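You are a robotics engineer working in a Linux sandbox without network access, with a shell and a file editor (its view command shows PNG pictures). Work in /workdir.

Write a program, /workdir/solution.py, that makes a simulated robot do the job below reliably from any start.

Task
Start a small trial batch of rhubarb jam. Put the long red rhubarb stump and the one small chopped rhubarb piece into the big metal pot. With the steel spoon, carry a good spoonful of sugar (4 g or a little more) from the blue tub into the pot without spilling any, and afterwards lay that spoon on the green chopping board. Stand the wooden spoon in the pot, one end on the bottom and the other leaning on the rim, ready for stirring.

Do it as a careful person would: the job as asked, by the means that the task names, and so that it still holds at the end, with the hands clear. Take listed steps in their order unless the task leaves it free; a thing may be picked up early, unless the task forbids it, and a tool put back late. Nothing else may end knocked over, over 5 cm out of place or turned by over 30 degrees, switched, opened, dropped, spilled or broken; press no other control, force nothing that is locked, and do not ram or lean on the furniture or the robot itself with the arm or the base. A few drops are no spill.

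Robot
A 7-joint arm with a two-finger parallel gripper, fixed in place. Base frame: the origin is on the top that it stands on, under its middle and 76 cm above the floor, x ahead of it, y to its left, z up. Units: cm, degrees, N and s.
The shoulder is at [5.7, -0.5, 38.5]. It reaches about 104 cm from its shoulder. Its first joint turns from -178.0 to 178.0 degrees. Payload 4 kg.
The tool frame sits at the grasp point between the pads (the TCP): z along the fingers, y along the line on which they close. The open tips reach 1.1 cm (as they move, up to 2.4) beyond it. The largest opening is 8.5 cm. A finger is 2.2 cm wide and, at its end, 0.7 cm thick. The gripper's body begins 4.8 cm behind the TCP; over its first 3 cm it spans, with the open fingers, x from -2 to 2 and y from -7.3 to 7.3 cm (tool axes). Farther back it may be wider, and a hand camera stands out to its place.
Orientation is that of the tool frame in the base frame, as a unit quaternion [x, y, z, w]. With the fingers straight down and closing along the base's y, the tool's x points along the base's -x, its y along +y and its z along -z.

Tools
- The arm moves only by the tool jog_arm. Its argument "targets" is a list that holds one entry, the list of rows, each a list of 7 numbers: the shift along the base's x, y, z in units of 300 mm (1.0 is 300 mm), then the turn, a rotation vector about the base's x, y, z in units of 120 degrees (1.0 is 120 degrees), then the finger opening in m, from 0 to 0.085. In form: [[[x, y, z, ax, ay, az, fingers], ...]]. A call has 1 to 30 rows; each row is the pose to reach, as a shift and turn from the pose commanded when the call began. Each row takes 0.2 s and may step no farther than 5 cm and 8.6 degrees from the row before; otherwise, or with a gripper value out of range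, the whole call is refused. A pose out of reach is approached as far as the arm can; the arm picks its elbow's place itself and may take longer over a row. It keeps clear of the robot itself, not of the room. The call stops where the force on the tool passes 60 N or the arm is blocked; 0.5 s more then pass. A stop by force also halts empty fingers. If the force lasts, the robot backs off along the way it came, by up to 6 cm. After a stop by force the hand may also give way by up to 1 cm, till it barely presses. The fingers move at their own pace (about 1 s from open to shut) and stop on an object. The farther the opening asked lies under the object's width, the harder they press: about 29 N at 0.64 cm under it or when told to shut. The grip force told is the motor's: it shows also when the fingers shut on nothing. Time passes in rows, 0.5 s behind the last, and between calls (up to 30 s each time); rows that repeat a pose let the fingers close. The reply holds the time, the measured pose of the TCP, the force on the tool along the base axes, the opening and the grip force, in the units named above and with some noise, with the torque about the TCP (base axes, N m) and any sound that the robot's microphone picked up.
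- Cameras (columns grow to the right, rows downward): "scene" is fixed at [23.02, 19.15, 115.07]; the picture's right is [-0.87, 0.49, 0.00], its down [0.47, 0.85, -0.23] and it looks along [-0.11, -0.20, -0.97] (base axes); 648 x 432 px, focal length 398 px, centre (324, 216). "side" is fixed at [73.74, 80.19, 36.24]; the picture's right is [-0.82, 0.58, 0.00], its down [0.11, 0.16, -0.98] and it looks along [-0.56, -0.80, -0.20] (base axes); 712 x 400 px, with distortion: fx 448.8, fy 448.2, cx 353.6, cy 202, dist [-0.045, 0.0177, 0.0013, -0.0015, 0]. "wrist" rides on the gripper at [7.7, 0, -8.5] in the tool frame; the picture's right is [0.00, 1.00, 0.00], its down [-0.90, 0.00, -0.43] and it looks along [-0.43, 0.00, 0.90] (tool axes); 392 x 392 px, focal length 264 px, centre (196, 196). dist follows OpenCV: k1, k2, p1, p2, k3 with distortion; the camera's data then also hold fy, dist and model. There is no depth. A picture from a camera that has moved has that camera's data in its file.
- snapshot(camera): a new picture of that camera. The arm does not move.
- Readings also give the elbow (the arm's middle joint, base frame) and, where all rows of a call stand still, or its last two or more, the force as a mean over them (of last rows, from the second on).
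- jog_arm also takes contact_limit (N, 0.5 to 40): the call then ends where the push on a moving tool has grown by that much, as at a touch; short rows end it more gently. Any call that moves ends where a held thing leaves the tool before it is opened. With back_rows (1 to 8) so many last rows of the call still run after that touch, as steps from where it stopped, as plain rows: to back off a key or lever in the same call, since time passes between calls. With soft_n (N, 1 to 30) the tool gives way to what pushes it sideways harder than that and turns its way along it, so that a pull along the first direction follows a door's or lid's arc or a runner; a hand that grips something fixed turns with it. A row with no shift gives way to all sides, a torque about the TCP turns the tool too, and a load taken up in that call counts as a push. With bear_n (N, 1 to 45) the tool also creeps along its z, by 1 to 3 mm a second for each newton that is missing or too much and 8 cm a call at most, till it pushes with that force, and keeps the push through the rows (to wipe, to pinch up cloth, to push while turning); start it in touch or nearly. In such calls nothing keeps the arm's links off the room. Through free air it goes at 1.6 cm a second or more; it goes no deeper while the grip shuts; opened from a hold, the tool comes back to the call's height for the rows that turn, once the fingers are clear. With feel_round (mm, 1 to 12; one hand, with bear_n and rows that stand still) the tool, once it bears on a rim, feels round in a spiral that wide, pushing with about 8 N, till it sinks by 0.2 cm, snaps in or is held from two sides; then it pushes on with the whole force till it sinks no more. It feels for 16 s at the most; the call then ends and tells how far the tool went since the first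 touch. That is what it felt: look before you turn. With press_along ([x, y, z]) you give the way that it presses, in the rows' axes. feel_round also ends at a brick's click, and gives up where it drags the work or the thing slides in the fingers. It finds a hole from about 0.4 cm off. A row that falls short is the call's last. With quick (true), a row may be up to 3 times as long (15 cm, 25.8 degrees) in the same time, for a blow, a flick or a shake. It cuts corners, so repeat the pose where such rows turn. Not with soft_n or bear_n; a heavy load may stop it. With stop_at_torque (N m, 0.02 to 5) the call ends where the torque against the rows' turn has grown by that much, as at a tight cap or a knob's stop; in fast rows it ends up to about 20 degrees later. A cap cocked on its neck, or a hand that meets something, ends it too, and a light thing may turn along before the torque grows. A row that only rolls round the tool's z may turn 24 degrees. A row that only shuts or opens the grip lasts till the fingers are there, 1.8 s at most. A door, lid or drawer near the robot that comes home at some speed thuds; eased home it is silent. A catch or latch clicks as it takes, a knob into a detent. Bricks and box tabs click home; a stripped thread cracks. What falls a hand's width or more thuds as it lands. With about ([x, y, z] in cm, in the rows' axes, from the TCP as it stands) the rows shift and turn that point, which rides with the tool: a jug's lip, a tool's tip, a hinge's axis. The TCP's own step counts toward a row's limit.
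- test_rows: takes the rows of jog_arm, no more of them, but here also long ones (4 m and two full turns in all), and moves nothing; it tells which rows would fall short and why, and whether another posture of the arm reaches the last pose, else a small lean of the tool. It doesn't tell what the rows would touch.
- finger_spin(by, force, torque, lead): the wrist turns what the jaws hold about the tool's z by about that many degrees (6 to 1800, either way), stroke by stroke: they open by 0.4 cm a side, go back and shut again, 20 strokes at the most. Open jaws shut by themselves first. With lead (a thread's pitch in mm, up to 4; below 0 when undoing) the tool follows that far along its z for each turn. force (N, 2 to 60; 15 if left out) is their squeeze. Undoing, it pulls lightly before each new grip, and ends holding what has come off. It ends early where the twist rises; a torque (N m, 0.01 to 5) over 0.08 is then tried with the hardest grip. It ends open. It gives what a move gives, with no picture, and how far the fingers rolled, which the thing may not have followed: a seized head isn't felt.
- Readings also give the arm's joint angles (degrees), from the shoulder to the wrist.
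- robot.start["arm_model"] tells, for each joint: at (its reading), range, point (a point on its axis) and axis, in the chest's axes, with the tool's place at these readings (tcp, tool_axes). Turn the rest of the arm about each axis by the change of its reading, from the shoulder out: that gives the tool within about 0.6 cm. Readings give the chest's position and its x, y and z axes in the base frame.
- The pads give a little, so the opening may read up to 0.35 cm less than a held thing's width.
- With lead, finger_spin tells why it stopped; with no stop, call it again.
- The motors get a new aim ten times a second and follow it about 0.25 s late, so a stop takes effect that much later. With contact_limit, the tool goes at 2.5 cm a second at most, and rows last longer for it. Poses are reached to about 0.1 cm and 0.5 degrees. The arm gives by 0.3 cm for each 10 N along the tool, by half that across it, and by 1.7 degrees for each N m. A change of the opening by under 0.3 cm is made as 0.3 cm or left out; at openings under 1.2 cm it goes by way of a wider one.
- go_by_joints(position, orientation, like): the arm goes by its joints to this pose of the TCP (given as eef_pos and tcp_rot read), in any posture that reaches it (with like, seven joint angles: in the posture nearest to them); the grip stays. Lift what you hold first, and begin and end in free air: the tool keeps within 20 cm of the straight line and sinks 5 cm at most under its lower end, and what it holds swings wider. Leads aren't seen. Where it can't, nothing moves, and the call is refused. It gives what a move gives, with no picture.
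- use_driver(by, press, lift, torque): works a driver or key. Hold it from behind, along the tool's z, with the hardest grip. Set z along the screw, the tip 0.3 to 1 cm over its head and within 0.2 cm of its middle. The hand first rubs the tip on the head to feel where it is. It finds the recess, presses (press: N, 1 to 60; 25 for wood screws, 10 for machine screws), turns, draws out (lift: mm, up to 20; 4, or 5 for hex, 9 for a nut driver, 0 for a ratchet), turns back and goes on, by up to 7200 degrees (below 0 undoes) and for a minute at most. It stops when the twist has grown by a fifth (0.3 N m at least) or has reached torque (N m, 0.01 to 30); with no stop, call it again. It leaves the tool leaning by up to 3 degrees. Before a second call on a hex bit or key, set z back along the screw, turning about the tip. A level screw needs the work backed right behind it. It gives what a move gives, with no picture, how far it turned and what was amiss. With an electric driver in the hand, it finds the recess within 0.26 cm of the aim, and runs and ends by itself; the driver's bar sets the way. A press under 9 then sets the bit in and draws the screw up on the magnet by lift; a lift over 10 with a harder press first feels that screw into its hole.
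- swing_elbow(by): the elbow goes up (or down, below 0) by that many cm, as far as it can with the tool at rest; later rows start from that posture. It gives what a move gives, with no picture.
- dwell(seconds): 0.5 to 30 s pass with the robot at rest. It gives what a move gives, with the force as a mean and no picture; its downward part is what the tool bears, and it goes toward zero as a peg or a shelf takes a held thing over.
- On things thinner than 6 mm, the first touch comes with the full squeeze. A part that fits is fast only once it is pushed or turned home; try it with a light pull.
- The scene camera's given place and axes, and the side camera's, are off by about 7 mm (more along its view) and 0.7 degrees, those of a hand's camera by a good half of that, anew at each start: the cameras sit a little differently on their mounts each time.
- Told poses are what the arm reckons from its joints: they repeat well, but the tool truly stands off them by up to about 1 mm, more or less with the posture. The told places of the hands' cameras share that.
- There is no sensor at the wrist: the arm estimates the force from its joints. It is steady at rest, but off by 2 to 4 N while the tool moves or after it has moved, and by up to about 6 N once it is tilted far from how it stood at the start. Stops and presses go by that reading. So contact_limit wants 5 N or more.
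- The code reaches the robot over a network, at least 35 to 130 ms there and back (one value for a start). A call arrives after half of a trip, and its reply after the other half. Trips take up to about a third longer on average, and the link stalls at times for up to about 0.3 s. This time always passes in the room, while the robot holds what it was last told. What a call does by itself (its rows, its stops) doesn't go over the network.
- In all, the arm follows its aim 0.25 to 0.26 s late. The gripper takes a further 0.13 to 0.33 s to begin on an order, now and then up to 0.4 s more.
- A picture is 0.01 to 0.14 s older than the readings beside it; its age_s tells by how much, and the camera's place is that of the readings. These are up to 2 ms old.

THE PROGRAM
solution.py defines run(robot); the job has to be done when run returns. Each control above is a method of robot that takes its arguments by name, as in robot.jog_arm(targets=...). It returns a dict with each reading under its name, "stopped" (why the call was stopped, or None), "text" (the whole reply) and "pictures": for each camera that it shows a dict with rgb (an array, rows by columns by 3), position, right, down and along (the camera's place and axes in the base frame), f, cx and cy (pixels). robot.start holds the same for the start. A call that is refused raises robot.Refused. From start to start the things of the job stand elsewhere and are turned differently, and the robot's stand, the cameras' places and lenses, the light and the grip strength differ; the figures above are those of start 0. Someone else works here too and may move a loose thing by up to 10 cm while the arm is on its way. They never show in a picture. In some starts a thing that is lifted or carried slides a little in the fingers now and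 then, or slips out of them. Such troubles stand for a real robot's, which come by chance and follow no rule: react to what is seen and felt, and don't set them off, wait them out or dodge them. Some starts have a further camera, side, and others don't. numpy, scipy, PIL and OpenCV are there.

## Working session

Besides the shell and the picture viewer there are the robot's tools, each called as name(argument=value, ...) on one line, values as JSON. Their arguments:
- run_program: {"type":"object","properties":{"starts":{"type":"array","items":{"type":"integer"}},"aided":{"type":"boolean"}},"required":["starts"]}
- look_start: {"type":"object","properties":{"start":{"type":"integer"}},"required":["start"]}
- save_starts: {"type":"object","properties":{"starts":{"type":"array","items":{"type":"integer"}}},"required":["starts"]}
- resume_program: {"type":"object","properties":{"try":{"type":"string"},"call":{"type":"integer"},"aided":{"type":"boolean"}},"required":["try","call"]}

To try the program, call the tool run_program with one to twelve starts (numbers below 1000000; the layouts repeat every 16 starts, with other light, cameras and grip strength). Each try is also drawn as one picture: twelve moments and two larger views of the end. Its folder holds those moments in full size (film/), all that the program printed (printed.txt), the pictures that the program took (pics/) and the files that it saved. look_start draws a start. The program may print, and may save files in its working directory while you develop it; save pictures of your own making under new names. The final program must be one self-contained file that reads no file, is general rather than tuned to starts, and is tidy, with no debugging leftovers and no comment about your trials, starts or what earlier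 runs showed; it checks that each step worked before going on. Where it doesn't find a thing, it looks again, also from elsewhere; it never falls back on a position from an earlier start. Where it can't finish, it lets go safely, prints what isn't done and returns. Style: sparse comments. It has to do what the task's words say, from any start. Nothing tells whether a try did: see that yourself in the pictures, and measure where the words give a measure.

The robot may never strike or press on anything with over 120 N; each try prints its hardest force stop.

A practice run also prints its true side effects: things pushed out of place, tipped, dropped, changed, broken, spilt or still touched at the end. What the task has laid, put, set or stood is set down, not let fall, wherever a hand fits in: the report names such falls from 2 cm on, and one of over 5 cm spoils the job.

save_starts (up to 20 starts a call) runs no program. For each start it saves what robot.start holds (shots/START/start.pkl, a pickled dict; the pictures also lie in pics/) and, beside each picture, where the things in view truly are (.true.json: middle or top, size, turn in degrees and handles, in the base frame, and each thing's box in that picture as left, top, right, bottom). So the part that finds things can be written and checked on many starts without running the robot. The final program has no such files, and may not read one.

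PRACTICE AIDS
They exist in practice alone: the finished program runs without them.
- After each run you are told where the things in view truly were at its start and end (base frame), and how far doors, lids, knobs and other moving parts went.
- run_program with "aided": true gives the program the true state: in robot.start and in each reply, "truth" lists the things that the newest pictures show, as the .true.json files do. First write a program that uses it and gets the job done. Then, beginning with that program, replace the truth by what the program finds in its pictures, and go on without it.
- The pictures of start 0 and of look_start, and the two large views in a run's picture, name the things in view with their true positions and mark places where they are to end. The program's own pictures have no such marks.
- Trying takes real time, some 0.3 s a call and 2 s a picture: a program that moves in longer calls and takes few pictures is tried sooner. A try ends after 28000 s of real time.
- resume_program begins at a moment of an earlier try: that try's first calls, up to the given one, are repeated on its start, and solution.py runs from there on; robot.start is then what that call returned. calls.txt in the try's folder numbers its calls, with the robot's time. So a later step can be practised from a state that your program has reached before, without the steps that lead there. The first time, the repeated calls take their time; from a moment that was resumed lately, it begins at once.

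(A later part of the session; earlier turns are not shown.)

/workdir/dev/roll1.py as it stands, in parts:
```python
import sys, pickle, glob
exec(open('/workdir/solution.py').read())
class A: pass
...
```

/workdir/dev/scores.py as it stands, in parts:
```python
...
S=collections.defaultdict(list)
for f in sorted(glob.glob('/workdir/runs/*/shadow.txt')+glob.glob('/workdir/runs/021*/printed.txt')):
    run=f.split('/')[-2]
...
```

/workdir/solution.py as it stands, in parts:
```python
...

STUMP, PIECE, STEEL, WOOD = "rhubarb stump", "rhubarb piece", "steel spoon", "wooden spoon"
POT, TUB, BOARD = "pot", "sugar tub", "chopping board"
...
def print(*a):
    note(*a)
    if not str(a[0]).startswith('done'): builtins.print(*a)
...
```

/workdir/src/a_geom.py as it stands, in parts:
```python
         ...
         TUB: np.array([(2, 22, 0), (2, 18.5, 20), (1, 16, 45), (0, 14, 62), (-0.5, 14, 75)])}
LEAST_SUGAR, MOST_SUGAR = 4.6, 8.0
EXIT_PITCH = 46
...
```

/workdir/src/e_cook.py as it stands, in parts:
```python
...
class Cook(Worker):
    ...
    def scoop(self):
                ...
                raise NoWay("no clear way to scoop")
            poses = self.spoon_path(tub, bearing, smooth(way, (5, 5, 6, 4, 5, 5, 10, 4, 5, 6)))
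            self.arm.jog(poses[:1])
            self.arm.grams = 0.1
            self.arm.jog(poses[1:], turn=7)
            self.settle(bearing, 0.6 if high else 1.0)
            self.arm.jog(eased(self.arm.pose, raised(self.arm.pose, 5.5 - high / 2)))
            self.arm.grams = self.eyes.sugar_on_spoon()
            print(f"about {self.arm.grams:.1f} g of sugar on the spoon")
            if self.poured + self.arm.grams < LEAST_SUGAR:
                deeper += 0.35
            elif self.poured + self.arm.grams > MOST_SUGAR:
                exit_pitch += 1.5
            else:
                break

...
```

```bash
cd /workdir; for d in runs/053_start*; do echo == $d; grep -E "LAID|lying roll|hold gap|setback|^about|over the" $d/shadow.txt | sed -E 's/change .* roll -?[0-9]+ true centre .*, ([0-9]+)\)\]/tilt \1/; s/^ +[0-9]+\/[0-9]+ +//; s/^ +//; s/ of sugar on the spoon//' | tr '\n' '|'; echo; done
```

```text
== runs/053_start201
setback: the steel spoon has been moved|lying roll 15.0 true tilt [17]|LAID ROLLED 21|lying roll 15.0 true tilt [17]|hold gap 0.93 residual 4 tilt 16|hold gap 0.93 residual 6 tilt 2|hold gap 0.93 residual 6 tilt 1|about 6.1 g|hold gap 0.9 residual 6 tilt 5|over the pot 6.0|
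== runs/053_start202
lying roll 0.0 true tilt [0]|LAID ROLLED 21|lying roll 0.0 true tilt [4]|hold gap 0.93 residual 1 tilt 4|hold gap 0.93 residual 1 tilt 3|hold gap 0.93 residual 1 tilt 3|about 6.8 g|hold gap 0.93 residual 1 tilt 3|over the pot 3.9|
== runs/053_start203
lying roll 0.0 true tilt [0]|LAID ROLLED -21|lying roll 15.0 true tilt [17]|lying roll 0.0 true tilt [4]|hold gap 0.93 residual 1 tilt 3|hold gap 0.93 residual 1 tilt 2|hold gap 0.87 residual 1 tilt 5|about 5.0 g|hold gap 0.87 residual 1 tilt 2|over the pot 5.1|
== runs/053_start204
lying roll 0.0 true tilt [0]|LAID ROLLED -21|lying roll 15.0 true tilt [17]|hold gap 0.91 residual 1 tilt 14|hold gap 0.89 residual 4 tilt 3|hold gap 0.89 residual 4 tilt 1|about 7.0 g|hold gap 0.89 residual 4 tilt 1|over the pot 6.6|
== runs/053_start205
lying roll 0.0 true tilt [0]|LAID ROLLED -21|lying roll 15.0 true tilt [17]|hold gap 0.93 residual 6 tilt 17|hold gap 0.93 residual 7 tilt 1|hold gap 0.87 residual 7 tilt 6|about 5.0 g|hold gap 0.87 residual 7 tilt 6|over the pot 5.0|
== runs/053_start206
lying roll 0.0 true tilt [0]|LAID ROLLED 21|setback: the steel spoon has been moved|lying roll 15.0 true tilt [17]|lying roll 0.0 true tilt [4]|hold gap 0.91 residual 3 tilt 4|hold gap 0.91 residual 3 tilt 1|hold gap 0.91 residual 3 tilt 0|about 7.2 g|hold gap 0.91 residual 3 tilt 1|over the pot 7.3|
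== runs/053_start207
lying roll 0.0 true tilt [0]|setback: the steel spoon slipped out of the fingers|setback: the steel spoon has been moved|lying roll 0.0 true tilt [0]|LAID ROLLED 21|lying roll 0.0 true tilt [0]|lying roll 0.0 true tilt [0]|hold gap 0.92 residual 0 tilt 3|hold gap 0.83 residual 1 tilt 5|hold gap 0.83 residual 1 tilt 1|about 5.5 g|hold gap 0.83 residual 1 tilt 1|over the pot 5.3|
== runs/053_start208
lying roll 0.0 true tilt [0]|LAID ROLLED 21|lying roll 0.0 true tilt [0]|lying roll 0.0 true tilt [0]|hold gap 0.92 residual -1 tilt 1|hold gap 0.92 residual -2 tilt 2|hold gap 0.92 residual -2 tilt 3|about 6.2 g|hold gap 0.92 residual -2 tilt 3|over the pot 6.7|
== runs/053_start209
lying roll 0.0 true tilt [0]|setback: the steel spoon slipped out of the fingers|lying roll 0.0 true tilt [4]|LAID ROLLED -21|lying roll 15.0 true tilt [17]|hold gap 0.92 residual 6 tilt 15|hold gap 0.76 residual 1 tilt 9|hold gap 0.76 residual 1 tilt 1|about 7.0 g|hold gap 0.76 residual 1 tilt 0|over the pot 5.7|
== runs/053_start210
lying roll 0.0 true tilt [0]|setback: the steel spoon slipped out of the fingers|lying roll 0.0 true tilt [0]|LAID ROLLED -21|lying roll 0.0 true tilt [0]|hold gap 0.93 residual -1 tilt 0|hold gap 0.93 residual 0 tilt 1|hold gap 0.93 residual 0 tilt 1|about 5.3 g|hold gap 0.93 residual 0 tilt 0|over the pot 5.4|
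== runs/053_start211
lying roll 0.0 true tilt [0]|setback: the steel spoon slipped out of the fingers|lying roll 15.0 true tilt [17]|setback: the steel spoon slipped out of the fingers|lying roll 15.0 true tilt [17]|LAID ROLLED -21|lying roll 15.0 true tilt [17]|setback: the steel spoon slipped out of the fingers|lying roll 15.0 true tilt [17]|lying roll 0.0 true tilt [0]|hold gap 0.93 residual -0 tilt 0|hold gap 0.93 residual 0 tilt 0|hold gap 0.87 residual 0 tilt 5|about 6.7 g|hold gap 0.84 residual 0 tilt 3|over the pot 6.2|
== runs/053_start212
lying roll 0.0 true tilt [0]|LAID ROLLED -21|lying roll 0.0 true tilt [0]|setback: the steel spoon slipped out of the fingers|lying roll 0.0 true tilt [0]|hold gap 0.91 residual 1 tilt 2|hold gap 0.91 residual 1 tilt 1|hold gap 0.91 residual 1 tilt 2|about 7.0 g|hold gap 0.91 residual 1 tilt 1|over the pot 6.6|
```

```bash
cd /workdir && grep -E "DROP|drop plan|setback|steel spoon  |hold gap|FAILED" runs/028_start60/shadow.txt | cut -c1-140 | head -24; echo; python3 - <<'EOF'
import glob,re
n=0; runs=0; per={}
for f in sorted(glob.glob('/workdir/runs/0[2-5]*_start*/printed.txt')):
    sol=open(f.replace('printed.txt','solution.py')).read()
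    if 'Dropper' in sol or 'DROPPED' in sol: continue
    t=open(f).read(); runs+=1
    for k in ('steel spoon','wooden spoon','rhubarb stump','rhubarb piece'):
        per[k]=per.get(k,0)+t.count(f'the {k} slipped out')
print(runs,per)
EOF
```

```text
drop plan {'rhubarb stump': [np.float64(6.3)], 'rhubarb piece': [np.float64(4.4)], 'steel spoon': [np.float64(5.5), np.float64(8.0)], 'woode
    0/4   steel spoon     0.65 dx -0.34 dy -0.53 dz  0.00 yaw    0.0 
DROP rhubarb stump in travel at [34.6  5.5 26.2]
setback: the rhubarb stump slipped out of the fingers
setback: no clear way for the arm
DROP rhubarb piece in travel at [32.8 19.  20.1]
setback: the rhubarb piece slipped out of the fingers
   44/161 steel spoon     0.78 dx -0.07 dy -0.27 dz  0.00 yaw    0.2 [0.37 0.15]
   45/163 steel spoon     0.85 dx -0.12 dy -0.18 dz  0.00 yaw    0.2 [0.11 0.07]
   46/168 hold gap 0.93 change [-0.    0.01  0.  ] -0.0 roll 1 true centre [(array([0.09, 0.07, 0.86]), 3)]
DROP steel spoon in travel at [17.  21.6 25.6]
setback: the steel spoon slipped out of the fingers
   47/172 steel spoon     0.57 dx  0.73 dy -0.24 dz  0.30 yaw   -3.1 [28.03  6.8 ]
setback: no clear way for the arm
setback: no clear way for the arm
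setback: no clear way for the arm
   48/175 steel spoon     0.54 dx -0.39 dy -0.50 dz  0.30 yaw   -3.0 
setback: no clear way for the arm
setback: no clear way for the arm
setback: no clear way for the arm
setback: no clear way for the arm
setback: no clear way for the arm
setback: no clear way for the arm
setback: no clear way for the arm

148 {'steel spoon': 32, 'wooden spoon': 0, 'rhubarb stump': 2, 'rhubarb piece': 0}
```

```bash
cd /workdir && sed -i 's/^LEAST_SUGAR, MOST_SUGAR = 4.6, 8.0/LEAST_SUGAR, MOST_SUGAR = 4.6, 7.5/' src/a_geom.py && sh dev/build.sh && awk 'length>120' solution.py; python3 -m pyflakes solution.py 2>&1 | head; python3 -c "import solution"; grep -n "#" solution.py; grep -nE "open\(|truth|pickle|note\('" solution.py; wc -l solution.py; md5sum solution.py; cp solution.py dev/final_054.py; diff dev/final_041.py solution.py; sed -n '/^def stereo/,$p' src/c_view.py | head -70
```

```text
python3.13: No module named pyflakes
23:# Outlines of the things as they lie: place along the length, half width, height of that edge.
44:# The fingers' opening on the way to a thing, and the least and most that they may read once they hold it.
47:ON_EDGE = 0.5  # below this opening the steel spoon has rolled over in the fingers
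48:# The steel spoon's tip as it is emptied into a vessel: ahead, height, pitch.
664:# Colours as the logarithms of red and of blue over green, and how far they may stray.
718:            if self.name == PIECE:  # a block's outline runs along its far top edges and its near bottom edges
739:        time.sleep(0.4)  # the arm comes to rest
956:            self.roll = best[4].clip(-35, 35)  # a spoon on its edge is laid down half righted, and then falls flat
1164:        if name == STEEL:  # pinched across its corners, the flat handle would roll over
1578 solution.py
b443cb01262f6e538a38169c55ed60f8  solution.py
46a47
> ON_EDGE = 0.5  # below this opening the steel spoon has rolled over in the fingers
50c51
< LEAST_SUGAR, MOST_SUGAR = 4.6, 8.0
---
> LEAST_SUGAR, MOST_SUGAR = 4.6, 7.5
687,689c688,689
<     """Grams on the steel spoon, from the area in which dark gaps between grains run both ways."""
<     cell = 0.05
<     x, y = np.mgrid[2.8:10.2:cell, -2.6:2.6:cell]
---
>     """Grams on the steel spoon, from how much of the fringe around the pile's middle shows grains."""
>     x, y = np.mgrid[4.5:9.8:0.05, -2.4:2.4:0.05]
691,697c691,695
<     gray = np.log(blur(image, 1).min(2) + 25)
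<     bowl = ((abs(y) < section(STEEL, x)[0] - 0.2) & (x > 4.3) & (x < 9.2)).astype(np.float32)
<     gaps = [blur(cv2.morphologyEx(gray, cv2.MORPH_BLACKHAT, np.ones(bar, np.uint8)).clip(0, 0.3) * bowl, 5)
<             for bar in ((9, 1), (1, 9))]
<     grainy = np.minimum(*gaps) / blur(bowl, 5).clip(0.01) * bowl
<     pile = grainy > 0.6 * max(0.07, np.percentile(grainy[bowl > 0], 90))
<     return 0.21 * (pile.sum() * cell ** 2) ** 1.5
---
>     (xx, xy), (_, yy) = map(np.gradient, np.gradient(np.log(blur(image, 1.5).min(2) + 10)))
>     grainy = blur(np.sqrt((xx * yy - xy ** 2).clip(0)) * (xx < 0), 2)
>     middle = np.hypot((x - 7.5) / 1.3, y) < 1
>     fringe = ~middle & (abs(y) < section(STEEL, x)[0] - 0.2) & (x > 5.25 + 0.35 * y ** 2) & (x < 9.1)
>     return 12.4 * np.tanh(grainy[fringe] / (0.5 * grainy[middle].mean() + 0.002)).mean() ** 2.25
737c735
<         self.bare_map = self.hunch = None
---
>         self.bare_map = self.hunch = self.latest = None
742,744c740,742
<         view = View(self.robot.snapshot(camera="wrist")["pictures"]["wrist"], self.mount)
<         view.adjust(self.offset, self.arm.gap)
<         return view
---
>         self.latest = View(self.robot.snapshot(camera="wrist")["pictures"]["wrist"], self.mount)
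>         self.latest.adjust(self.offset, self.arm.gap)
>         return self.latest
915a914,926
>     def spoon_roll(self):
>         """The steel spoon can rest on a flank of its bowl; gives its pose and its roll in the latest, close view."""
>         flat = self.things[STEEL]
>         matcher = Matcher(STEEL, [self.sight(self.latest, STEEL)], flat, 0.1)
> 
>         def poses(c):
>             return flat @ poses_of(c[:, 0], c[:, 1], 0, c[:, 2], 0, c[:, 3])
> 
>         fits = [climb(lambda c: matcher(poses(c)) - abs(c[:, 3]) / 400, (0, roll / 50, 0, roll), (0.3, 0.4, 3, 0), 3)
>                 for roll in (0, -15, 15)]
>         best, _ = max(fits, key=lambda fit: fit[1])
>         return poses(best[None])[0] if best[3] else flat, best[3]
> 
938c949
<         rolls = (-14, 0, 14) if self.arm.gap > 0.5 else (-85, 85)
---
>         rolls = (-14, 0, 14) if self.arm.gap > ON_EDGE else (-85, 85)
944c955
<         if not self.arm.grams or self.arm.gap < 0.5:
---
>         if not self.arm.grams or self.arm.gap < ON_EDGE:
960c971,972
<         return sugar_in_bowl(*self.check_hold())
---
>         grams = sugar_in_bowl(*self.check_hold())
>         return max(0.1, grams) if self.arm.gap > ON_EDGE else 0
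1151a1164,1167
>         if name == STEEL:  # pinched across its corners, the flat handle would roll over
>             local = np.linalg.inv(self.things[name]) @ [above, hand]
>             self.things[name], roll = self.eyes.spoon_roll()
>             above, hand = raised(self.things[name], abs(roll) / 75) @ spin(0, -roll / 3) @ local
1350c1366
<         return 24 < lean < 56 and abs(roll) < 21 and -5 < hand[0, 3] < 1.5
---
>         return 24 < lean < 56 and abs(roll) < 12 and -5 < hand[0, 3] < 1.5
1368,1369c1384,1385
<     def dig(self, exit_pitch, high):
<         z = self.sugar_level
---
>     def dig(self, high, exit_pitch=EXIT_PITCH, deeper=0.0):
>         z = self.sugar_level - deeper
1395c1411
<                 keys = self.spoon_path(tub[:2, 3], bearing, [(0, 25 + high, 0), *self.dig(EXIT_PITCH, high)])
---
>                 keys = self.spoon_path(tub[:2, 3], bearing, [(0, 25 + high, 0), *self.dig(high)])
1400c1416
<         exit_pitch, tub = EXIT_PITCH, self.things[TUB][:2, 3]
---
>         exit_pitch, deeper, tub = EXIT_PITCH + 1.5 * self.poured, 0.0, self.things[TUB][:2, 3]
1404c1420,1421
<             keys = [self.arm.pose, *self.spoon_path(tub, bearing, self.dig(exit_pitch, high))]
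---
>             way = self.dig(high, exit_pitch, deeper)
>             keys = [self.arm.pose, *self.spoon_path(tub, bearing, way)]
1407,1408c1424
<             path = smooth(self.dig(exit_pitch, high), (5, 5, 6, 4, 5, 5, 10, 4, 5, 6))
<             poses, in_hand = self.spoon_path(tub, bearing, path), self.arm.in_hand
---
>             poses = self.spoon_path(tub, bearing, smooth(way, (5, 5, 6, 4, 5, 5, 10, 4, 5, 6)))
1414c1430
<             self.arm.grams = max(0.1, self.eyes.sugar_on_spoon())
---
>             self.arm.grams = self.eyes.sugar_on_spoon()
1416c1432,1436
<             if LEAST_SUGAR <= self.poured + self.arm.grams <= MOST_SUGAR:
---
>             if self.poured + self.arm.grams < LEAST_SUGAR:
>                 deeper += 0.35
>             elif self.poured + self.arm.grams > MOST_SUGAR:
>                 exit_pitch += 1.5
>             else:
1418,1419d1437
<             if apart(in_hand, self.arm.in_hand)[0] < 0.5:
<                 exit_pitch += 3 if self.poured + self.arm.grams > MOST_SUGAR else -2
1435a1454,1456
>         if self.arm.gap < ON_EDGE:
>             self.arm.grams = 0
>             raise Setback("the steel spoon has rolled over and lost its sugar")
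1443c1464
<             if self.eyes.sugar_on_spoon() < 2:
---
>             if self.eyes.sugar_on_spoon() < 2.5:
def stereo(view, others, near, far):
    """Points that match between a view and others taken beside it; leaves their depths in the view."""
    def texture(v):
        image = blur(v.rgb, 0.6)
        return (image - blur(image, 3)) * v.usable[..., None]

    def window(a, b):
        return cv2.blur(cv2.transform(a * b, np.ones((1, 3))), (7, 7))

    size = view.usable.shape[::-1]
    K = np.array([[view.focal[0], 0, view.centre[0]], [0, view.focal[1], view.centre[1]], [0, 0, 1]])
    baseline = max(norm(o.eye - view.eye) for o in others)
    inverse = np.arange(1 / far, 1 / near, 1 / (baseline * view.focal[0]))
    own = texture(view)
    power = window(own, own) + 4
    each = np.zeros((len(others), len(inverse), *view.usable.shape), np.float32)
    for other, scores in zip(others, each):
        image, move = texture(other), np.linalg.inv(other.frame) @ view.frame
        for k, w in enumerate(inverse):
            H = K @ (move[:3, :3] + np.outer(move[:3, 3], [0, 0, w])) @ np.linalg.inv(K)
            seen = cv2.warpPerspective(image, H, size, flags=cv2.INTER_LINEAR | cv2.WARP_INVERSE_MAP)
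            scores[k] = window(own, seen) / np.sqrt(power * (window(seen, seen) + 4))
    scores = (each.mean(0) + each.min(0)) / 2
    best = scores[1:-1].argmax(0)[None] + 1
    before, top, after = (np.take_along_axis(scores, best + k, 0)[0] for k in (-1, 0, 1))
    rival = np.where(abs(np.arange(len(inverse))[:, None, None] - best) > 3, scores, -1).max(0)
    good = (top > 0.62) & (top - rival > 0.06) & (top >= np.maximum(before, after)) & (view.usable > 0)
    level = np.where(good, best[0], -9).astype(np.int16)
    cv2.filterSpeckles(level, -9, 60, 1)
    rows, cols = np.nonzero(level >= 0)
    fine = (best[0] + (after - before) / (2 * (2 * top - before - after) + 1e-6))[rows, cols]
    view.depth[rows, cols] = depth = 1 / np.interp(fine, np.arange(len(inverse)), inverse)
    return view.eye + view.rays(np.column_stack([cols, rows])) * depth[:, None]


def solid_parts(points, views):
    """The points on a centimetre grid, without those that most views see through and without stray clusters."""
    beyond = np.array([sample(v.depth, v.project(points), np.nan) - (points - v.eye) @ v.frame[:3, 2] for v in views])
    points = points[(abs(beyond) < 3).sum(0) > (beyond > 3).sum(0)]
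    cells, counts = np.unique(np.round(points), axis=0, return_counts=True)
    cells = cells[counts >= 2]
    links = cKDTree(cells).sparse_distance_matrix(cKDTree(cells), 2.1)
    labels = connected_components(links)[1]
    return cells[np.bincount(labels)[labels] >= 20]
```

run_program(starts=[1213,1214,1215,1216,2001,2002,2003,2004,2005,2007,2010,2012])

```text
start 1213: the program ran to its end; ended at 385 s after 190 calls; force stops 0; side effects: none; picture: runs/054_start1213/film.png
truly, at the start (base frame, cm): rhubarb stump middle [40.0, 28.3, 1.7], turned -76.0 degrees; stock pot middle [33.0, -4.0, 8.0], turned -45.0 degrees; rhubarb piece middle [32.2, 34.3, 1.6], turned -55.0 degrees; spoon middle [7.7, 35.7, 0.9], turned -128.0 degrees; sugar tub middle [18.0, -20.0, 7.3], turned -90.0 degrees; chopping board middle [32.6, 37.9, 0.4], turned -89.0 degrees; wooden spoon middle [32.0, 18.0, 0.8], turned 0.0 degrees; pot top [33.0, -4.0, 0.5], turned -45.0 degrees; rhubarb stalk middle [22.1, 67.8, 26.8], turned -81.0 degrees; rhubarb stalk middle [29.8, 63.7, 20.2], turned -89.0 degrees; rhubarb stalk middle [20.4, 65.2, 19.9], turned -140.0 degrees; rhubarb stalk middle [17.3, 69.8, 19.9], turned 171.0 degrees; rhubarb stalk middle [16.0, 72.0, 22.8], turned -92.0 degrees; rhubarb stalk middle [26.2, 72.6, 23.6], turned -17.0 degrees; rhubarb stalk middle [31.3, 72.0, 24.1], turned -28.0 degrees; rhubarb stalk middle [23.9, 63.9, 14.2], turned -85.0 degrees
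truly, at the end (base frame, cm): rhubarb stump middle [31.0, -5.5, 1.4], turned -116.0 degrees; stock pot middle [33.0, -4.0, 8.0], turned -45.0 degrees; rhubarb piece middle [36.2, -2.7, 1.3], turned -160.0 degrees; spoon middle [33.8, 36.9, 1.7], turned 81.0 degrees; sugar tub middle [18.0, -20.0, 7.3], turned -90.0 degrees; chopping board middle [32.6, 37.8, 0.4], turned -89.0 degrees; wooden spoon middle [30.7, -0.2, 10.6], turned -60.0 degrees; pot top [33.0, -4.0, 0.5], turned -45.0 degrees
truly, parts that move: shutter button slides from 0 (shut) to 2 (open) mm: -0 at the start, -0 to -0 on the way, -0 at the end
setback: the arm was stopped: stopped in row 4: the arm was blocked (arm near the robot's body); the commanded pose is now the measured one
setback: the arm was stopped: stopped in row 3: the arm was blocked (arm near the robot's body); the commanded pose is now the measured one
done: look over the table
done: put the rhubarb stump into the pot
done: put the rhubarb piece into the pot
setback: no clear way to scoop
about 4.4 g of sugar on the spoon
about 6.4 g of sugar on the spoon
done: carry a spoonful of sugar into the pot
done: lay the steel spoon on the board
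done: stand the wooden spoon in the pot

start 1214: the program ran to its end; ended at 376 s after 184 calls; force stops 0; side effects: none; picture: runs/054_start1214/film.png
truly, at the start (base frame, cm): rhubarb stump middle [40.0, 23.3, 1.7], turned -76.0 degrees; stock pot middle [33.0, -9.0, 8.0], turned -45.0 degrees; rhubarb piece middle [32.2, 29.3, 1.6], turned -55.0 degrees; spoon middle [5.0, 39.7, 0.9], turned 176.0 degrees; sugar tub middle [18.0, -25.0, 7.3], turned -90.0 degrees; chopping board middle [32.6, 32.9, 0.4], turned -89.0 degrees; wooden spoon middle [32.0, 13.0, 0.8], turned 0.0 degrees; pot top [33.0, -9.0, 0.5], turned -45.0 degrees; rhubarb stalk middle [29.8, 58.7, 20.2], turned -89.0 degrees
truly, at the end (base frame, cm): rhubarb stump middle [31.5, -10.6, 1.4], turned -137.0 degrees; stock pot middle [33.0, -9.0, 8.0], turned -45.0 degrees; rhubarb piece middle [31.1, -6.0, 1.3], turned -80.0 degrees; spoon middle [37.6, 32.9, 1.7], turned 91.0 degrees; sugar tub middle [18.0, -25.0, 7.3], turned -90.0 degrees; chopping board middle [32.6, 32.9, 0.4], turned -89.0 degrees; wooden spoon middle [29.8, -5.9, 10.6], turned -45.0 degrees
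truly, parts that move: shutter button slides from 0 (shut) to 2 (open) mm: -0 at the start, -0 to -0 on the way, -0 at the end; bucket handle turns from 0 (shut) to 251 (open) degrees: -0 at the start, -0 to -0 on the way, -0 at the end
done: look over the table
done: put the rhubarb stump into the pot
done: put the rhubarb piece into the pot
setback: the steel spoon has been moved
about 5.4 g of sugar on the spoon
done: carry a spoonful of sugar into the pot
done: lay the steel spoon on the board
done: stand the wooden spoon in the pot

start 1215: the program ran to its end; ended at 395 s after 185 calls; force stops 0; side effects: none; picture: runs/054_start1215/film.png
truly, at the start (base frame, cm): rhubarb stump middle [40.0, 18.3, 1.7], turned -76.0 degrees; stock pot middle [33.0, -14.0, 8.0], turned -45.0 degrees; rhubarb piece middle [32.2, 24.3, 1.6], turned -55.0 degrees; spoon middle [4.0, 31.1, 0.9], turned -33.0 degrees; sugar tub middle [18.0, -30.0, 7.3], turned -90.0 degrees; chopping board middle [32.6, 27.9, 0.4], turned -89.0 degrees; wooden spoon middle [32.0, 8.0, 0.8], turned 0.0 degrees; pot top [33.0, -14.0, 0.5], turned -45.0 degrees
truly, at the end (base frame, cm): rhubarb stump middle [31.8, -12.4, 1.4], turned 162.0 degrees; stock pot middle [33.0, -14.0, 8.0], turned -45.0 degrees; rhubarb piece middle [30.1, -15.5, 1.3], turned 80.0 degrees; spoon middle [37.4, 27.9, 1.7], turned 91.0 degrees; sugar tub middle [18.0, -30.0, 7.3], turned -90.0 degrees; chopping board middle [32.7, 27.9, 0.4], turned -89.0 degrees; wooden spoon middle [33.0, -8.4, 11.2], turned -90.0 degrees; pot top [33.0, -14.0, 0.5], turned -45.0 degrees
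truly, parts that move: shutter button slides from 0 (shut) to 2 (open) mm: -0 at the start, -0 to -0 on the way, -0 at the end; bucket handle turns from 0 (shut) to 251 (open) degrees: -0 at the start, -0 to -0 on the way, -0 at the end
done: look over the table
done: put the rhubarb stump into the pot
done: put the rhubarb piece into the pot
about 4.4 g of sugar on the spoon
about 5.4 g of sugar on the spoon
done: carry a spoonful of sugar into the pot
done: lay the steel spoon on the board
done: stand the wooden spoon in the pot

start 1216: the program ran to its end; ended at 533 s after 250 calls; force stops 0; side effects: none; picture: runs/054_start1216/film.png
truly, at the start (base frame, cm): rhubarb stump middle [40.0, 18.3, 1.7], turned -76.0 degrees; stock pot middle [33.0, -14.0, 8.0], turned -45.0 degrees; rhubarb piece middle [32.2, 24.3, 1.6], turned -55.0 degrees; spoon middle [-4.0, 26.6, 0.9], turned -90.0 degrees; sugar tub middle [18.0, -30.0, 7.3], turned -90.0 degrees; chopping board middle [32.6, 27.9, 0.4], turned -89.0 degrees; wooden spoon middle [32.0, 8.0, 0.8], turned 0.0 degrees; pot top [33.0, -14.0, 0.5], turned -45.0 degrees; rhubarb stalk middle [29.8, 53.7, 20.2], turned -89.0 degrees; rhubarb stalk middle [22.0, 57.8, 26.8], turned -81.0 degrees; rhubarb stalk middle [20.4, 55.2, 19.9], turned -140.0 degrees; rhubarb stalk middle [23.9, 53.9, 14.2], turned -85.0 degrees; rhubarb stalk middle [26.1, 62.6, 23.6], turned -17.0 degrees; rhubarb stalk middle [17.3, 59.8, 19.9], turned 171.0 degrees; rhubarb stalk middle [27.3, 58.6, 14.1], turned -122.0 degrees; rhubarb stalk middle [16.0, 62.0, 22.8], turned -92.0 degrees
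truly, at the end (base frame, cm): rhubarb stump middle [31.4, -12.6, 1.4], turned 160.0 degrees; stock pot middle [33.0, -14.0, 8.0], turned -45.0 degrees; rhubarb piece middle [34.5, -11.0, 1.3], turned -120.0 degrees; spoon middle [37.8, 28.3, 1.7], turned 104.0 degrees; sugar tub middle [18.0, -30.0, 7.3], turned -90.0 degrees; chopping board middle [32.9, 28.2, 0.4], turned -87.0 degrees; wooden spoon middle [32.9, -9.9, 10.5], turned -90.0 degrees
truly, parts that move: shutter button slides from 0 (shut) to 2 (open) mm: -0 at the start, -0 to -0 on the way, -0 at the end; bucket handle turns from 0 (shut) to 251 (open) degrees: -0 at the start, -0 to -0 on the way, -0 at the end
done: look over the table
done: put the rhubarb stump into the pot
done: put the rhubarb piece into the pot
about 4.6 g of sugar on the spoon
done: carry a spoonful of sugar into the pot
done: lay the steel spoon on the board
setback: the wooden spoon has been moved
setback: no clear way for the arm
setback: no clear way for the arm
setback: no clear way for the arm
setback: the wooden spoon is not seen standing in the pot
done: stand the wooden spoon in the pot

start 2001: the program ran to its end; ended at 380 s after 185 calls; force stops 0; side effects: none; picture: runs/054_start2001/film.png
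truly, at the start (base frame, cm): rhubarb stump middle [40.0, 28.3, 1.7], turned -76.0 degrees; stock pot middle [33.0, -4.0, 8.0], turned -45.0 degrees; rhubarb piece middle [32.2, 34.3, 1.6], turned -55.0 degrees; spoon middle [5.4, 27.1, 0.9], turned 72.0 degrees; sugar tub middle [18.0, -20.0, 7.3], turned -90.0 degrees; chopping board middle [32.6, 37.9, 0.4], turned -89.0 degrees; wooden spoon middle [32.0, 18.0, 0.8], turned 0.0 degrees; pot top [33.0, -4.0, 0.5], turned -45.0 degrees; rhubarb stalk middle [22.0, 67.8, 26.8], turned -81.0 degrees; rhubarb stalk middle [29.8, 63.7, 20.2], turned -89.0 degrees; rhubarb stalk middle [20.4, 65.2, 19.9], turned -140.0 degrees; rhubarb stalk middle [23.9, 63.9, 14.2], turned -85.0 degrees; rhubarb stalk middle [17.3, 69.8, 19.9], turned 171.0 degrees; rhubarb stalk middle [31.3, 72.0, 24.1], turned -28.0 degrees; rhubarb stalk middle [26.1, 72.6, 23.6], turned -17.0 degrees; rhubarb stalk middle [16.0, 72.0, 22.8], turned -92.0 degrees
truly, at the end (base frame, cm): rhubarb stump middle [31.3, -5.6, 1.4], turned -118.0 degrees; stock pot middle [33.0, -4.0, 8.0], turned -45.0 degrees; rhubarb piece middle [36.4, -2.6, 1.3], turned -140.0 degrees; spoon middle [37.3, 37.6, 1.7], turned 92.0 degrees; sugar tub middle [18.0, -20.0, 7.3], turned -90.0 degrees; chopping board middle [32.6, 37.9, 0.4], turned -89.0 degrees; wooden spoon middle [32.3, -2.3, 9.6], turned -62.0 degrees; pot top [33.0, -4.0, 0.5], turned -45.0 degrees
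truly, parts that move: shutter button slides from 0 (shut) to 2 (open) mm: -0 at the start, -0 to -0 on the way, -0 at the end; bucket handle turns from 0 (shut) to 251 (open) degrees: -0 at the start, -0 to -0 on the way, -0 at the end
done: look over the table
done: put the rhubarb stump into the pot
done: put the rhubarb piece into the pot
setback: the steel spoon has been moved
about 6.4 g of sugar on the spoon
done: carry a spoonful of sugar into the pot
done: lay the steel spoon on the board
done: stand the wooden spoon in the pot

start 2002: the program ran to its end; ended at 544 s after 262 calls; force stops 0; side effects: none; picture: runs/054_start2002/film.png
truly, at the start (base frame, cm): rhubarb stump middle [40.0, 23.3, 1.7], turned -76.0 degrees; stock pot middle [33.0, -9.0, 8.0], turned -45.0 degrees; rhubarb piece middle [32.2, 29.3, 1.6], turned -55.0 degrees; spoon middle [5.0, 32.2, 0.9], turned -132.0 degrees; sugar tub middle [18.0, -25.0, 7.3], turned -90.0 degrees; chopping board middle [32.6, 32.9, 0.4], turned -89.0 degrees; wooden spoon middle [32.0, 13.0, 0.8], turned 0.0 degrees; pot top [33.0, -9.0, 0.5], turned -45.0 degrees
truly, at the end (base frame, cm): rhubarb stump middle [31.1, -10.2, 1.4], turned -139.0 degrees; stock pot middle [33.0, -9.0, 8.0], turned -45.0 degrees; rhubarb piece middle [31.4, -5.7, 1.3], turned -60.0 degrees; spoon middle [37.4, 33.4, 1.7], turned 93.0 degrees; sugar tub middle [18.0, -25.0, 7.3], turned -90.0 degrees; chopping board middle [33.0, 33.1, 0.4], turned -87.0 degrees; wooden spoon middle [31.3, -9.7, 9.6], turned 28.0 degrees
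truly, parts that move: shutter button slides from 0 (shut) to 2 (open) mm: -0 at the start, -0 to -0 on the way, -0 at the end; bucket handle turns from 0 (shut) to 251 (open) degrees: -0 at the start, -0 to -0 on the way, -0 at the end
done: look over the table
done: put the rhubarb stump into the pot
done: put the rhubarb piece into the pot
setback: the steel spoon slipped out of the fingers
setback: the steel spoon slipped out of the fingers
setback: the arm was stopped: stopped in row 1: the held thing left the tool; the commanded pose is now the measured one
setback: the steel spoon slipped out of the fingers
setback: the steel spoon slipped out of the fingers
about 5.3 g of sugar on the spoon
done: carry a spoonful of sugar into the pot
done: lay the steel spoon on the board
done: stand the wooden spoon in the pot

start 2003: the program ran to its end; ended at 382 s after 177 calls; force stops 0; side effects: none; picture: runs/054_start2003/film.png
truly, at the start (base frame, cm): rhubarb stump middle [40.0, 23.3, 1.7], turned -76.0 degrees; stock pot middle [33.0, -9.0, 8.0], turned -45.0 degrees; rhubarb piece middle [32.2, 29.3, 1.6], turned -55.0 degrees; spoon middle [6.2, 27.6, 0.9], turned -83.0 degrees; sugar tub middle [18.0, -25.0, 7.3], turned -90.0 degrees; chopping board middle [32.6, 32.9, 0.4], turned -89.0 degrees; wooden spoon middle [32.0, 13.0, 0.8], turned 0.0 degrees; pot top [33.0, -9.0, 0.5], turned -45.0 degrees
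truly, at the end (base frame, cm): rhubarb stump middle [31.4, -10.5, 1.4], turned -138.0 degrees; stock pot middle [33.0, -9.0, 8.0], turned -45.0 degrees; rhubarb piece middle [33.0, -6.1, 1.3], turned -80.0 degrees; spoon middle [37.4, 33.0, 1.7], turned 91.0 degrees; sugar tub middle [18.0, -25.0, 7.3], turned -90.0 degrees; chopping board middle [32.7, 32.9, 0.4], turned -88.0 degrees; wooden spoon middle [29.3, -11.1, 10.5], turned 30.0 degrees; pot top [33.0, -9.0, 0.5], turned -45.0 degrees
truly, parts that move: shutter button slides from 0 (shut) to 2 (open) mm: -0 at the start, -0 to -0 on the way, -0 at the end; bucket handle turns from 0 (shut) to 251 (open) degrees: -0 at the start, -0 to -0 on the way, -0 at the end
done: look over the table
done: put the rhubarb stump into the pot
done: put the rhubarb piece into the pot
about 6.0 g of sugar on the spoon
done: carry a spoonful of sugar into the pot
done: lay the steel spoon on the board
done: stand the wooden spoon in the pot

start 2004: the program ran to its end; ended at 324 s after 155 calls; force stops 0; side effects: none; picture: runs/054_start2004/film.png
truly, at the start (base frame, cm): rhubarb stump middle [16.7, 40.0, 1.7], turned 14.0 degrees; stock pot middle [49.0, 33.0, 8.0], turned 45.0 degrees; rhubarb piece middle [10.7, 32.2, 1.6], turned 35.0 degrees; spoon middle [22.9, 1.4, 0.9], turned -175.0 degrees; sugar tub middle [65.0, 18.0, 7.3], turned 0.0 degrees; chopping board middle [7.1, 32.6, 0.4], turned 1.0 degrees; wooden spoon middle [27.0, 32.0, 0.8], turned 90.0 degrees; pot top [49.0, 33.0, 0.5], turned 45.0 degrees
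truly, at the end (base frame, cm): rhubarb stump middle [47.4, 31.7, 1.4], turned -117.0 degrees; stock pot middle [49.0, 33.0, 8.0], turned 45.0 degrees; rhubarb piece middle [46.0, 34.4, 1.3], turned -31.0 degrees; spoon middle [6.9, 34.5, 1.7], turned 166.0 degrees; sugar tub middle [65.0, 18.0, 7.3], turned 0.0 degrees; chopping board middle [7.2, 32.6, 0.4], turned 1.0 degrees; wooden spoon middle [45.9, 36.2, 10.6], turned -45.0 degrees
truly, parts that move: shutter button slides from 0 (shut) to 2 (open) mm: -0 at the start, -0 to -0 on the way, -0 at the end
done: look over the table
done: put the rhubarb stump into the pot
done: put the rhubarb piece into the pot
about 5.5 g of sugar on the spoon
done: carry a spoonful of sugar into the pot
done: lay the steel spoon on the board
done: stand the wooden spoon in the pot

start 2005: the program ran to its end; ended at 386 s after 184 calls; force stops 0; side effects: none; picture: runs/054_start2005/film.png
truly, at the start (base frame, cm): rhubarb stump middle [40.0, 23.3, 1.7], turned -76.0 degrees; stock pot middle [33.0, -9.0, 8.0], turned -45.0 degrees; rhubarb piece middle [32.2, 29.3, 1.6], turned -55.0 degrees; spoon middle [10.9, 34.5, 0.9], turned 80.0 degrees; sugar tub middle [18.0, -25.0, 7.3], turned -90.0 degrees; chopping board middle [32.6, 32.9, 0.4], turned -89.0 degrees; wooden spoon middle [32.0, 13.0, 0.8], turned 0.0 degrees; pot top [33.0, -9.0, 0.5], turned -45.0 degrees; rhubarb stalk middle [29.8, 58.7, 20.2], turned -89.0 degrees; rhubarb stalk middle [22.0, 62.8, 26.8], turned -81.0 degrees; rhubarb stalk middle [20.4, 60.2, 19.9], turned -140.0 degrees; rhubarb stalk middle [31.3, 67.0, 24.1], turned -28.0 degrees; rhubarb stalk middle [32.3, 66.1, 20.7], turned -71.0 degrees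; rhubarb stalk middle [23.9, 58.9, 14.2], turned -85.0 degrees; rhubarb stalk middle [26.1, 67.6, 23.6], turned -17.0 degrees; rhubarb stalk middle [27.3, 63.6, 14.1], turned -122.0 degrees
truly, at the end (base frame, cm): rhubarb stump middle [31.2, -10.3, 1.4], turned -136.0 degrees; stock pot middle [33.0, -9.0, 8.0], turned -45.0 degrees; rhubarb piece middle [31.4, -5.8, 1.3], turned -60.0 degrees; spoon middle [37.2, 33.2, 1.7], turned 92.0 degrees; sugar tub middle [18.0, -25.0, 7.3], turned -90.0 degrees; chopping board middle [32.6, 32.9, 0.4], turned -89.0 degrees; wooden spoon middle [29.9, -6.0, 10.6], turned -45.0 degrees; pot top [33.0, -9.0, 0.5], turned -45.0 degrees
truly, parts that move: shutter button slides from 0 (shut) to 2 (open) mm: -0 at the start, -0 to -0 on the way, -0 at the end; bucket handle turns from 0 (shut) to 251 (open) degrees: -0 at the start, -0 to -0 on the way, -0 at the end
done: look over the table
done: put the rhubarb stump into the pot
done: put the rhubarb piece into the pot
about 4.3 g of sugar on the spoon
about 5.0 g of sugar on the spoon
done: carry a spoonful of sugar into the pot
done: lay the steel spoon on the board
done: stand the wooden spoon in the pot

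start 2007: the program ran to its end; ended at 292 s after 131 calls; force stops 0; side effects: stalk was pushed out of place; stalk was pushed out of place; stalk was pushed out of place; bucket was pushed out of place; stalk was pushed out of place; stalk was pushed out of place; picture: runs/054_start2007/film.png
truly, at the start (base frame, cm): rhubarb stump middle [40.0, 23.3, 1.7], turned -76.0 degrees; stock pot middle [33.0, -9.0, 8.0], turned -45.0 degrees; rhubarb piece middle [32.2, 29.3, 1.6], turned -55.0 degrees; spoon middle [-4.9, 36.8, 0.9], turned -160.0 degrees; sugar tub middle [18.0, -25.0, 7.3], turned -90.0 degrees; chopping board middle [32.6, 32.9, 0.4], turned -89.0 degrees; wooden spoon middle [32.0, 13.0, 0.8], turned 0.0 degrees; pot top [33.0, -9.0, 0.5], turned -45.0 degrees
truly, at the end (base frame, cm): rhubarb stump middle [31.6, -8.7, 1.4], turned -178.0 degrees; stock pot middle [33.0, -9.0, 8.0], turned -45.0 degrees; rhubarb piece middle [33.2, -6.1, 1.3], turned 180.0 degrees; spoon middle [34.4, 33.0, 1.7], turned -58.0 degrees; sugar tub middle [18.0, -25.0, 7.3], turned -90.0 degrees; chopping board middle [32.6, 32.8, 0.4], turned -89.0 degrees; wooden spoon middle [29.5, -11.2, 10.5], turned 30.0 degrees; pot top [33.0, -9.0, 0.5], turned -45.0 degrees
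truly, parts that move: shutter button slides from 0 (shut) to 2 (open) mm: -0 at the start, -0 to -0 on the way, -0 at the end
done: look over the table
done: put the rhubarb stump into the pot
done: put the rhubarb piece into the pot
setback: the steel spoon has been moved
about 6.3 g of sugar on the spoon
done: carry a spoonful of sugar into the pot
setback: the arm was stopped: the arm was blocked (forearm on something outside); the commanded pose is now the measured one
done: lay the steel spoon on the board
done: stand the wooden spoon in the pot

start 2010: the program ran to its end; ended at 395 s after 183 calls; force stops 0; side effects: none; picture: runs/054_start2010/film.png
truly, at the start (base frame, cm): rhubarb stump middle [40.0, 28.3, 1.7], turned -76.0 degrees; stock pot middle [33.0, -4.0, 8.0], turned -45.0 degrees; rhubarb piece middle [32.2, 34.3, 1.6], turned -55.0 degrees; spoon middle [6.2, 27.3, 0.9], turned 128.0 degrees; sugar tub middle [18.0, -20.0, 7.3], turned -90.0 degrees; chopping board middle [32.6, 37.9, 0.4], turned -89.0 degrees; wooden spoon middle [32.0, 18.0, 0.8], turned 0.0 degrees; pot top [33.0, -4.0, 0.5], turned -45.0 degrees; rhubarb stalk middle [22.1, 67.8, 26.8], turned -81.0 degrees; rhubarb stalk middle [29.8, 63.7, 20.2], turned -89.0 degrees; rhubarb stalk middle [20.4, 65.2, 19.9], turned -140.0 degrees; rhubarb stalk middle [17.3, 69.8, 19.9], turned 171.0 degrees; rhubarb stalk middle [23.9, 63.9, 14.2], turned -85.0 degrees; rhubarb stalk middle [16.0, 72.0, 22.8], turned -92.0 degrees; rhubarb stalk middle [26.2, 72.6, 23.6], turned -17.0 degrees; rhubarb stalk middle [31.3, 72.0, 24.1], turned -28.0 degrees
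truly, at the end (base frame, cm): rhubarb stump middle [31.6, -5.5, 1.4], turned -136.0 degrees; stock pot middle [33.0, -4.0, 8.0], turned -45.0 degrees; rhubarb piece middle [31.3, -0.9, 1.3], turned -60.0 degrees; spoon middle [37.5, 38.1, 1.7], turned 92.0 degrees; sugar tub middle [18.0, -20.0, 7.3], turned -90.0 degrees; chopping board middle [32.6, 37.8, 0.4], turned -89.0 degrees; wooden spoon middle [32.4, -5.7, 9.6], turned 61.0 degrees
truly, parts that move: shutter button slides from 0 (shut) to 2 (open) mm: -0 at the start, -0 to -0 on the way, -0 at the end; bucket handle turns from 0 (shut) to 251 (open) degrees: -0 at the start, -0 to -0 on the way, -0 at the end
done: look over the table
done: put the rhubarb stump into the pot
done: put the rhubarb piece into the pot
setback: no clear way to scoop
about 7.1 g of sugar on the spoon
done: carry a spoonful of sugar into the pot
done: lay the steel spoon on the board
done: stand the wooden spoon in the pot

start 2012: the program ran to its end; ended at 4195 s after 1951 calls; force stops 0; side effects: dessert spoon tipped; dessert spoon was dropped, not set down; spoon was let fall 14 cm into its place; picture: runs/054_start2012/film.png
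truly, at the start (base frame, cm): rhubarb stump middle [40.0, 28.3, 1.7], turned -76.0 degrees; stock pot middle [33.0, -4.0, 8.0], turned -45.0 degrees; rhubarb piece middle [32.2, 34.3, 1.6], turned -55.0 degrees; spoon middle [9.1, 33.7, 0.9], turned 163.0 degrees; sugar tub middle [18.0, -20.0, 7.3], turned -90.0 degrees; chopping board middle [32.6, 37.9, 0.4], turned -89.0 degrees; wooden spoon middle [32.0, 18.0, 0.8], turned 0.0 degrees; pot top [33.0, -4.0, 0.5], turned -45.0 degrees; rhubarb stalk middle [29.8, 63.7, 20.2], turned -89.0 degrees; rhubarb stalk middle [22.0, 67.8, 26.8], turned -81.0 degrees; rhubarb stalk middle [20.4, 65.2, 19.9], turned -140.0 degrees; rhubarb stalk middle [23.9, 63.9, 14.2], turned -85.0 degrees; rhubarb stalk middle [31.3, 72.0, 24.1], turned -28.0 degrees; rhubarb stalk middle [17.3, 69.8, 19.9], turned 171.0 degrees; rhubarb stalk middle [26.1, 72.6, 23.6], turned -17.0 degrees; rhubarb stalk middle [32.3, 71.1, 20.7], turned -71.0 degrees
truly, at the end (base frame, cm): rhubarb stump middle [31.1, -5.3, 1.4], turned -137.0 degrees; stock pot middle [33.0, -4.0, 8.0], turned -45.0 degrees; rhubarb piece middle [31.4, -0.6, 1.3], turned -60.0 degrees; spoon middle [28.2, 9.8, 8.9], turned 92.0 degrees; sugar tub middle [18.0, -20.0, 7.3], turned -90.0 degrees; chopping board middle [32.9, 38.1, 0.4], turned -88.0 degrees; wooden spoon middle [32.0, 18.0, 0.8], turned 0.0 degrees; pot top [33.0, -4.0, 0.5], turned -45.0 degrees
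truly, parts that move: shutter button slides from 0 (shut) to 2 (open) mm: -0 at the start, -0 to -0 on the way, -0 at the end; bucket handle turns from 0 (shut) to 251 (open) degrees: -0 at the start, -0 to -0 on the way, -0 at the end
done: look over the table
done: put the rhubarb stump into the pot
done: put the rhubarb piece into the pot
setback: the steel spoon has been moved
about 7.6 g of sugar on the spoon
about 3.3 g of sugar on the spoon
about 4.3 g of sugar on the spoon
about 3.8 g of sugar on the spoon
setback: there is not enough sugar in the pot yet
setback: the steel spoon slipped out of the fingers
setback: the steel spoon is nowhere to be seen
setback: the steel spoon is nowhere to be seen
setback: the steel spoon is nowhere to be seen
setback: the steel spoon is nowhere to be seen
setback: the steel spoon is nowhere to be seen
setback: the steel spoon is nowhere to be seen
setback: the steel spoon is nowhere to be seen
setback: the steel spoon is nowhere to be seen
setback: the steel spoon is nowhere to be seen
not done: carry a spoonful of sugar into the pot; lay the steel spoon on the board; stand the wooden spoon in the pot
```

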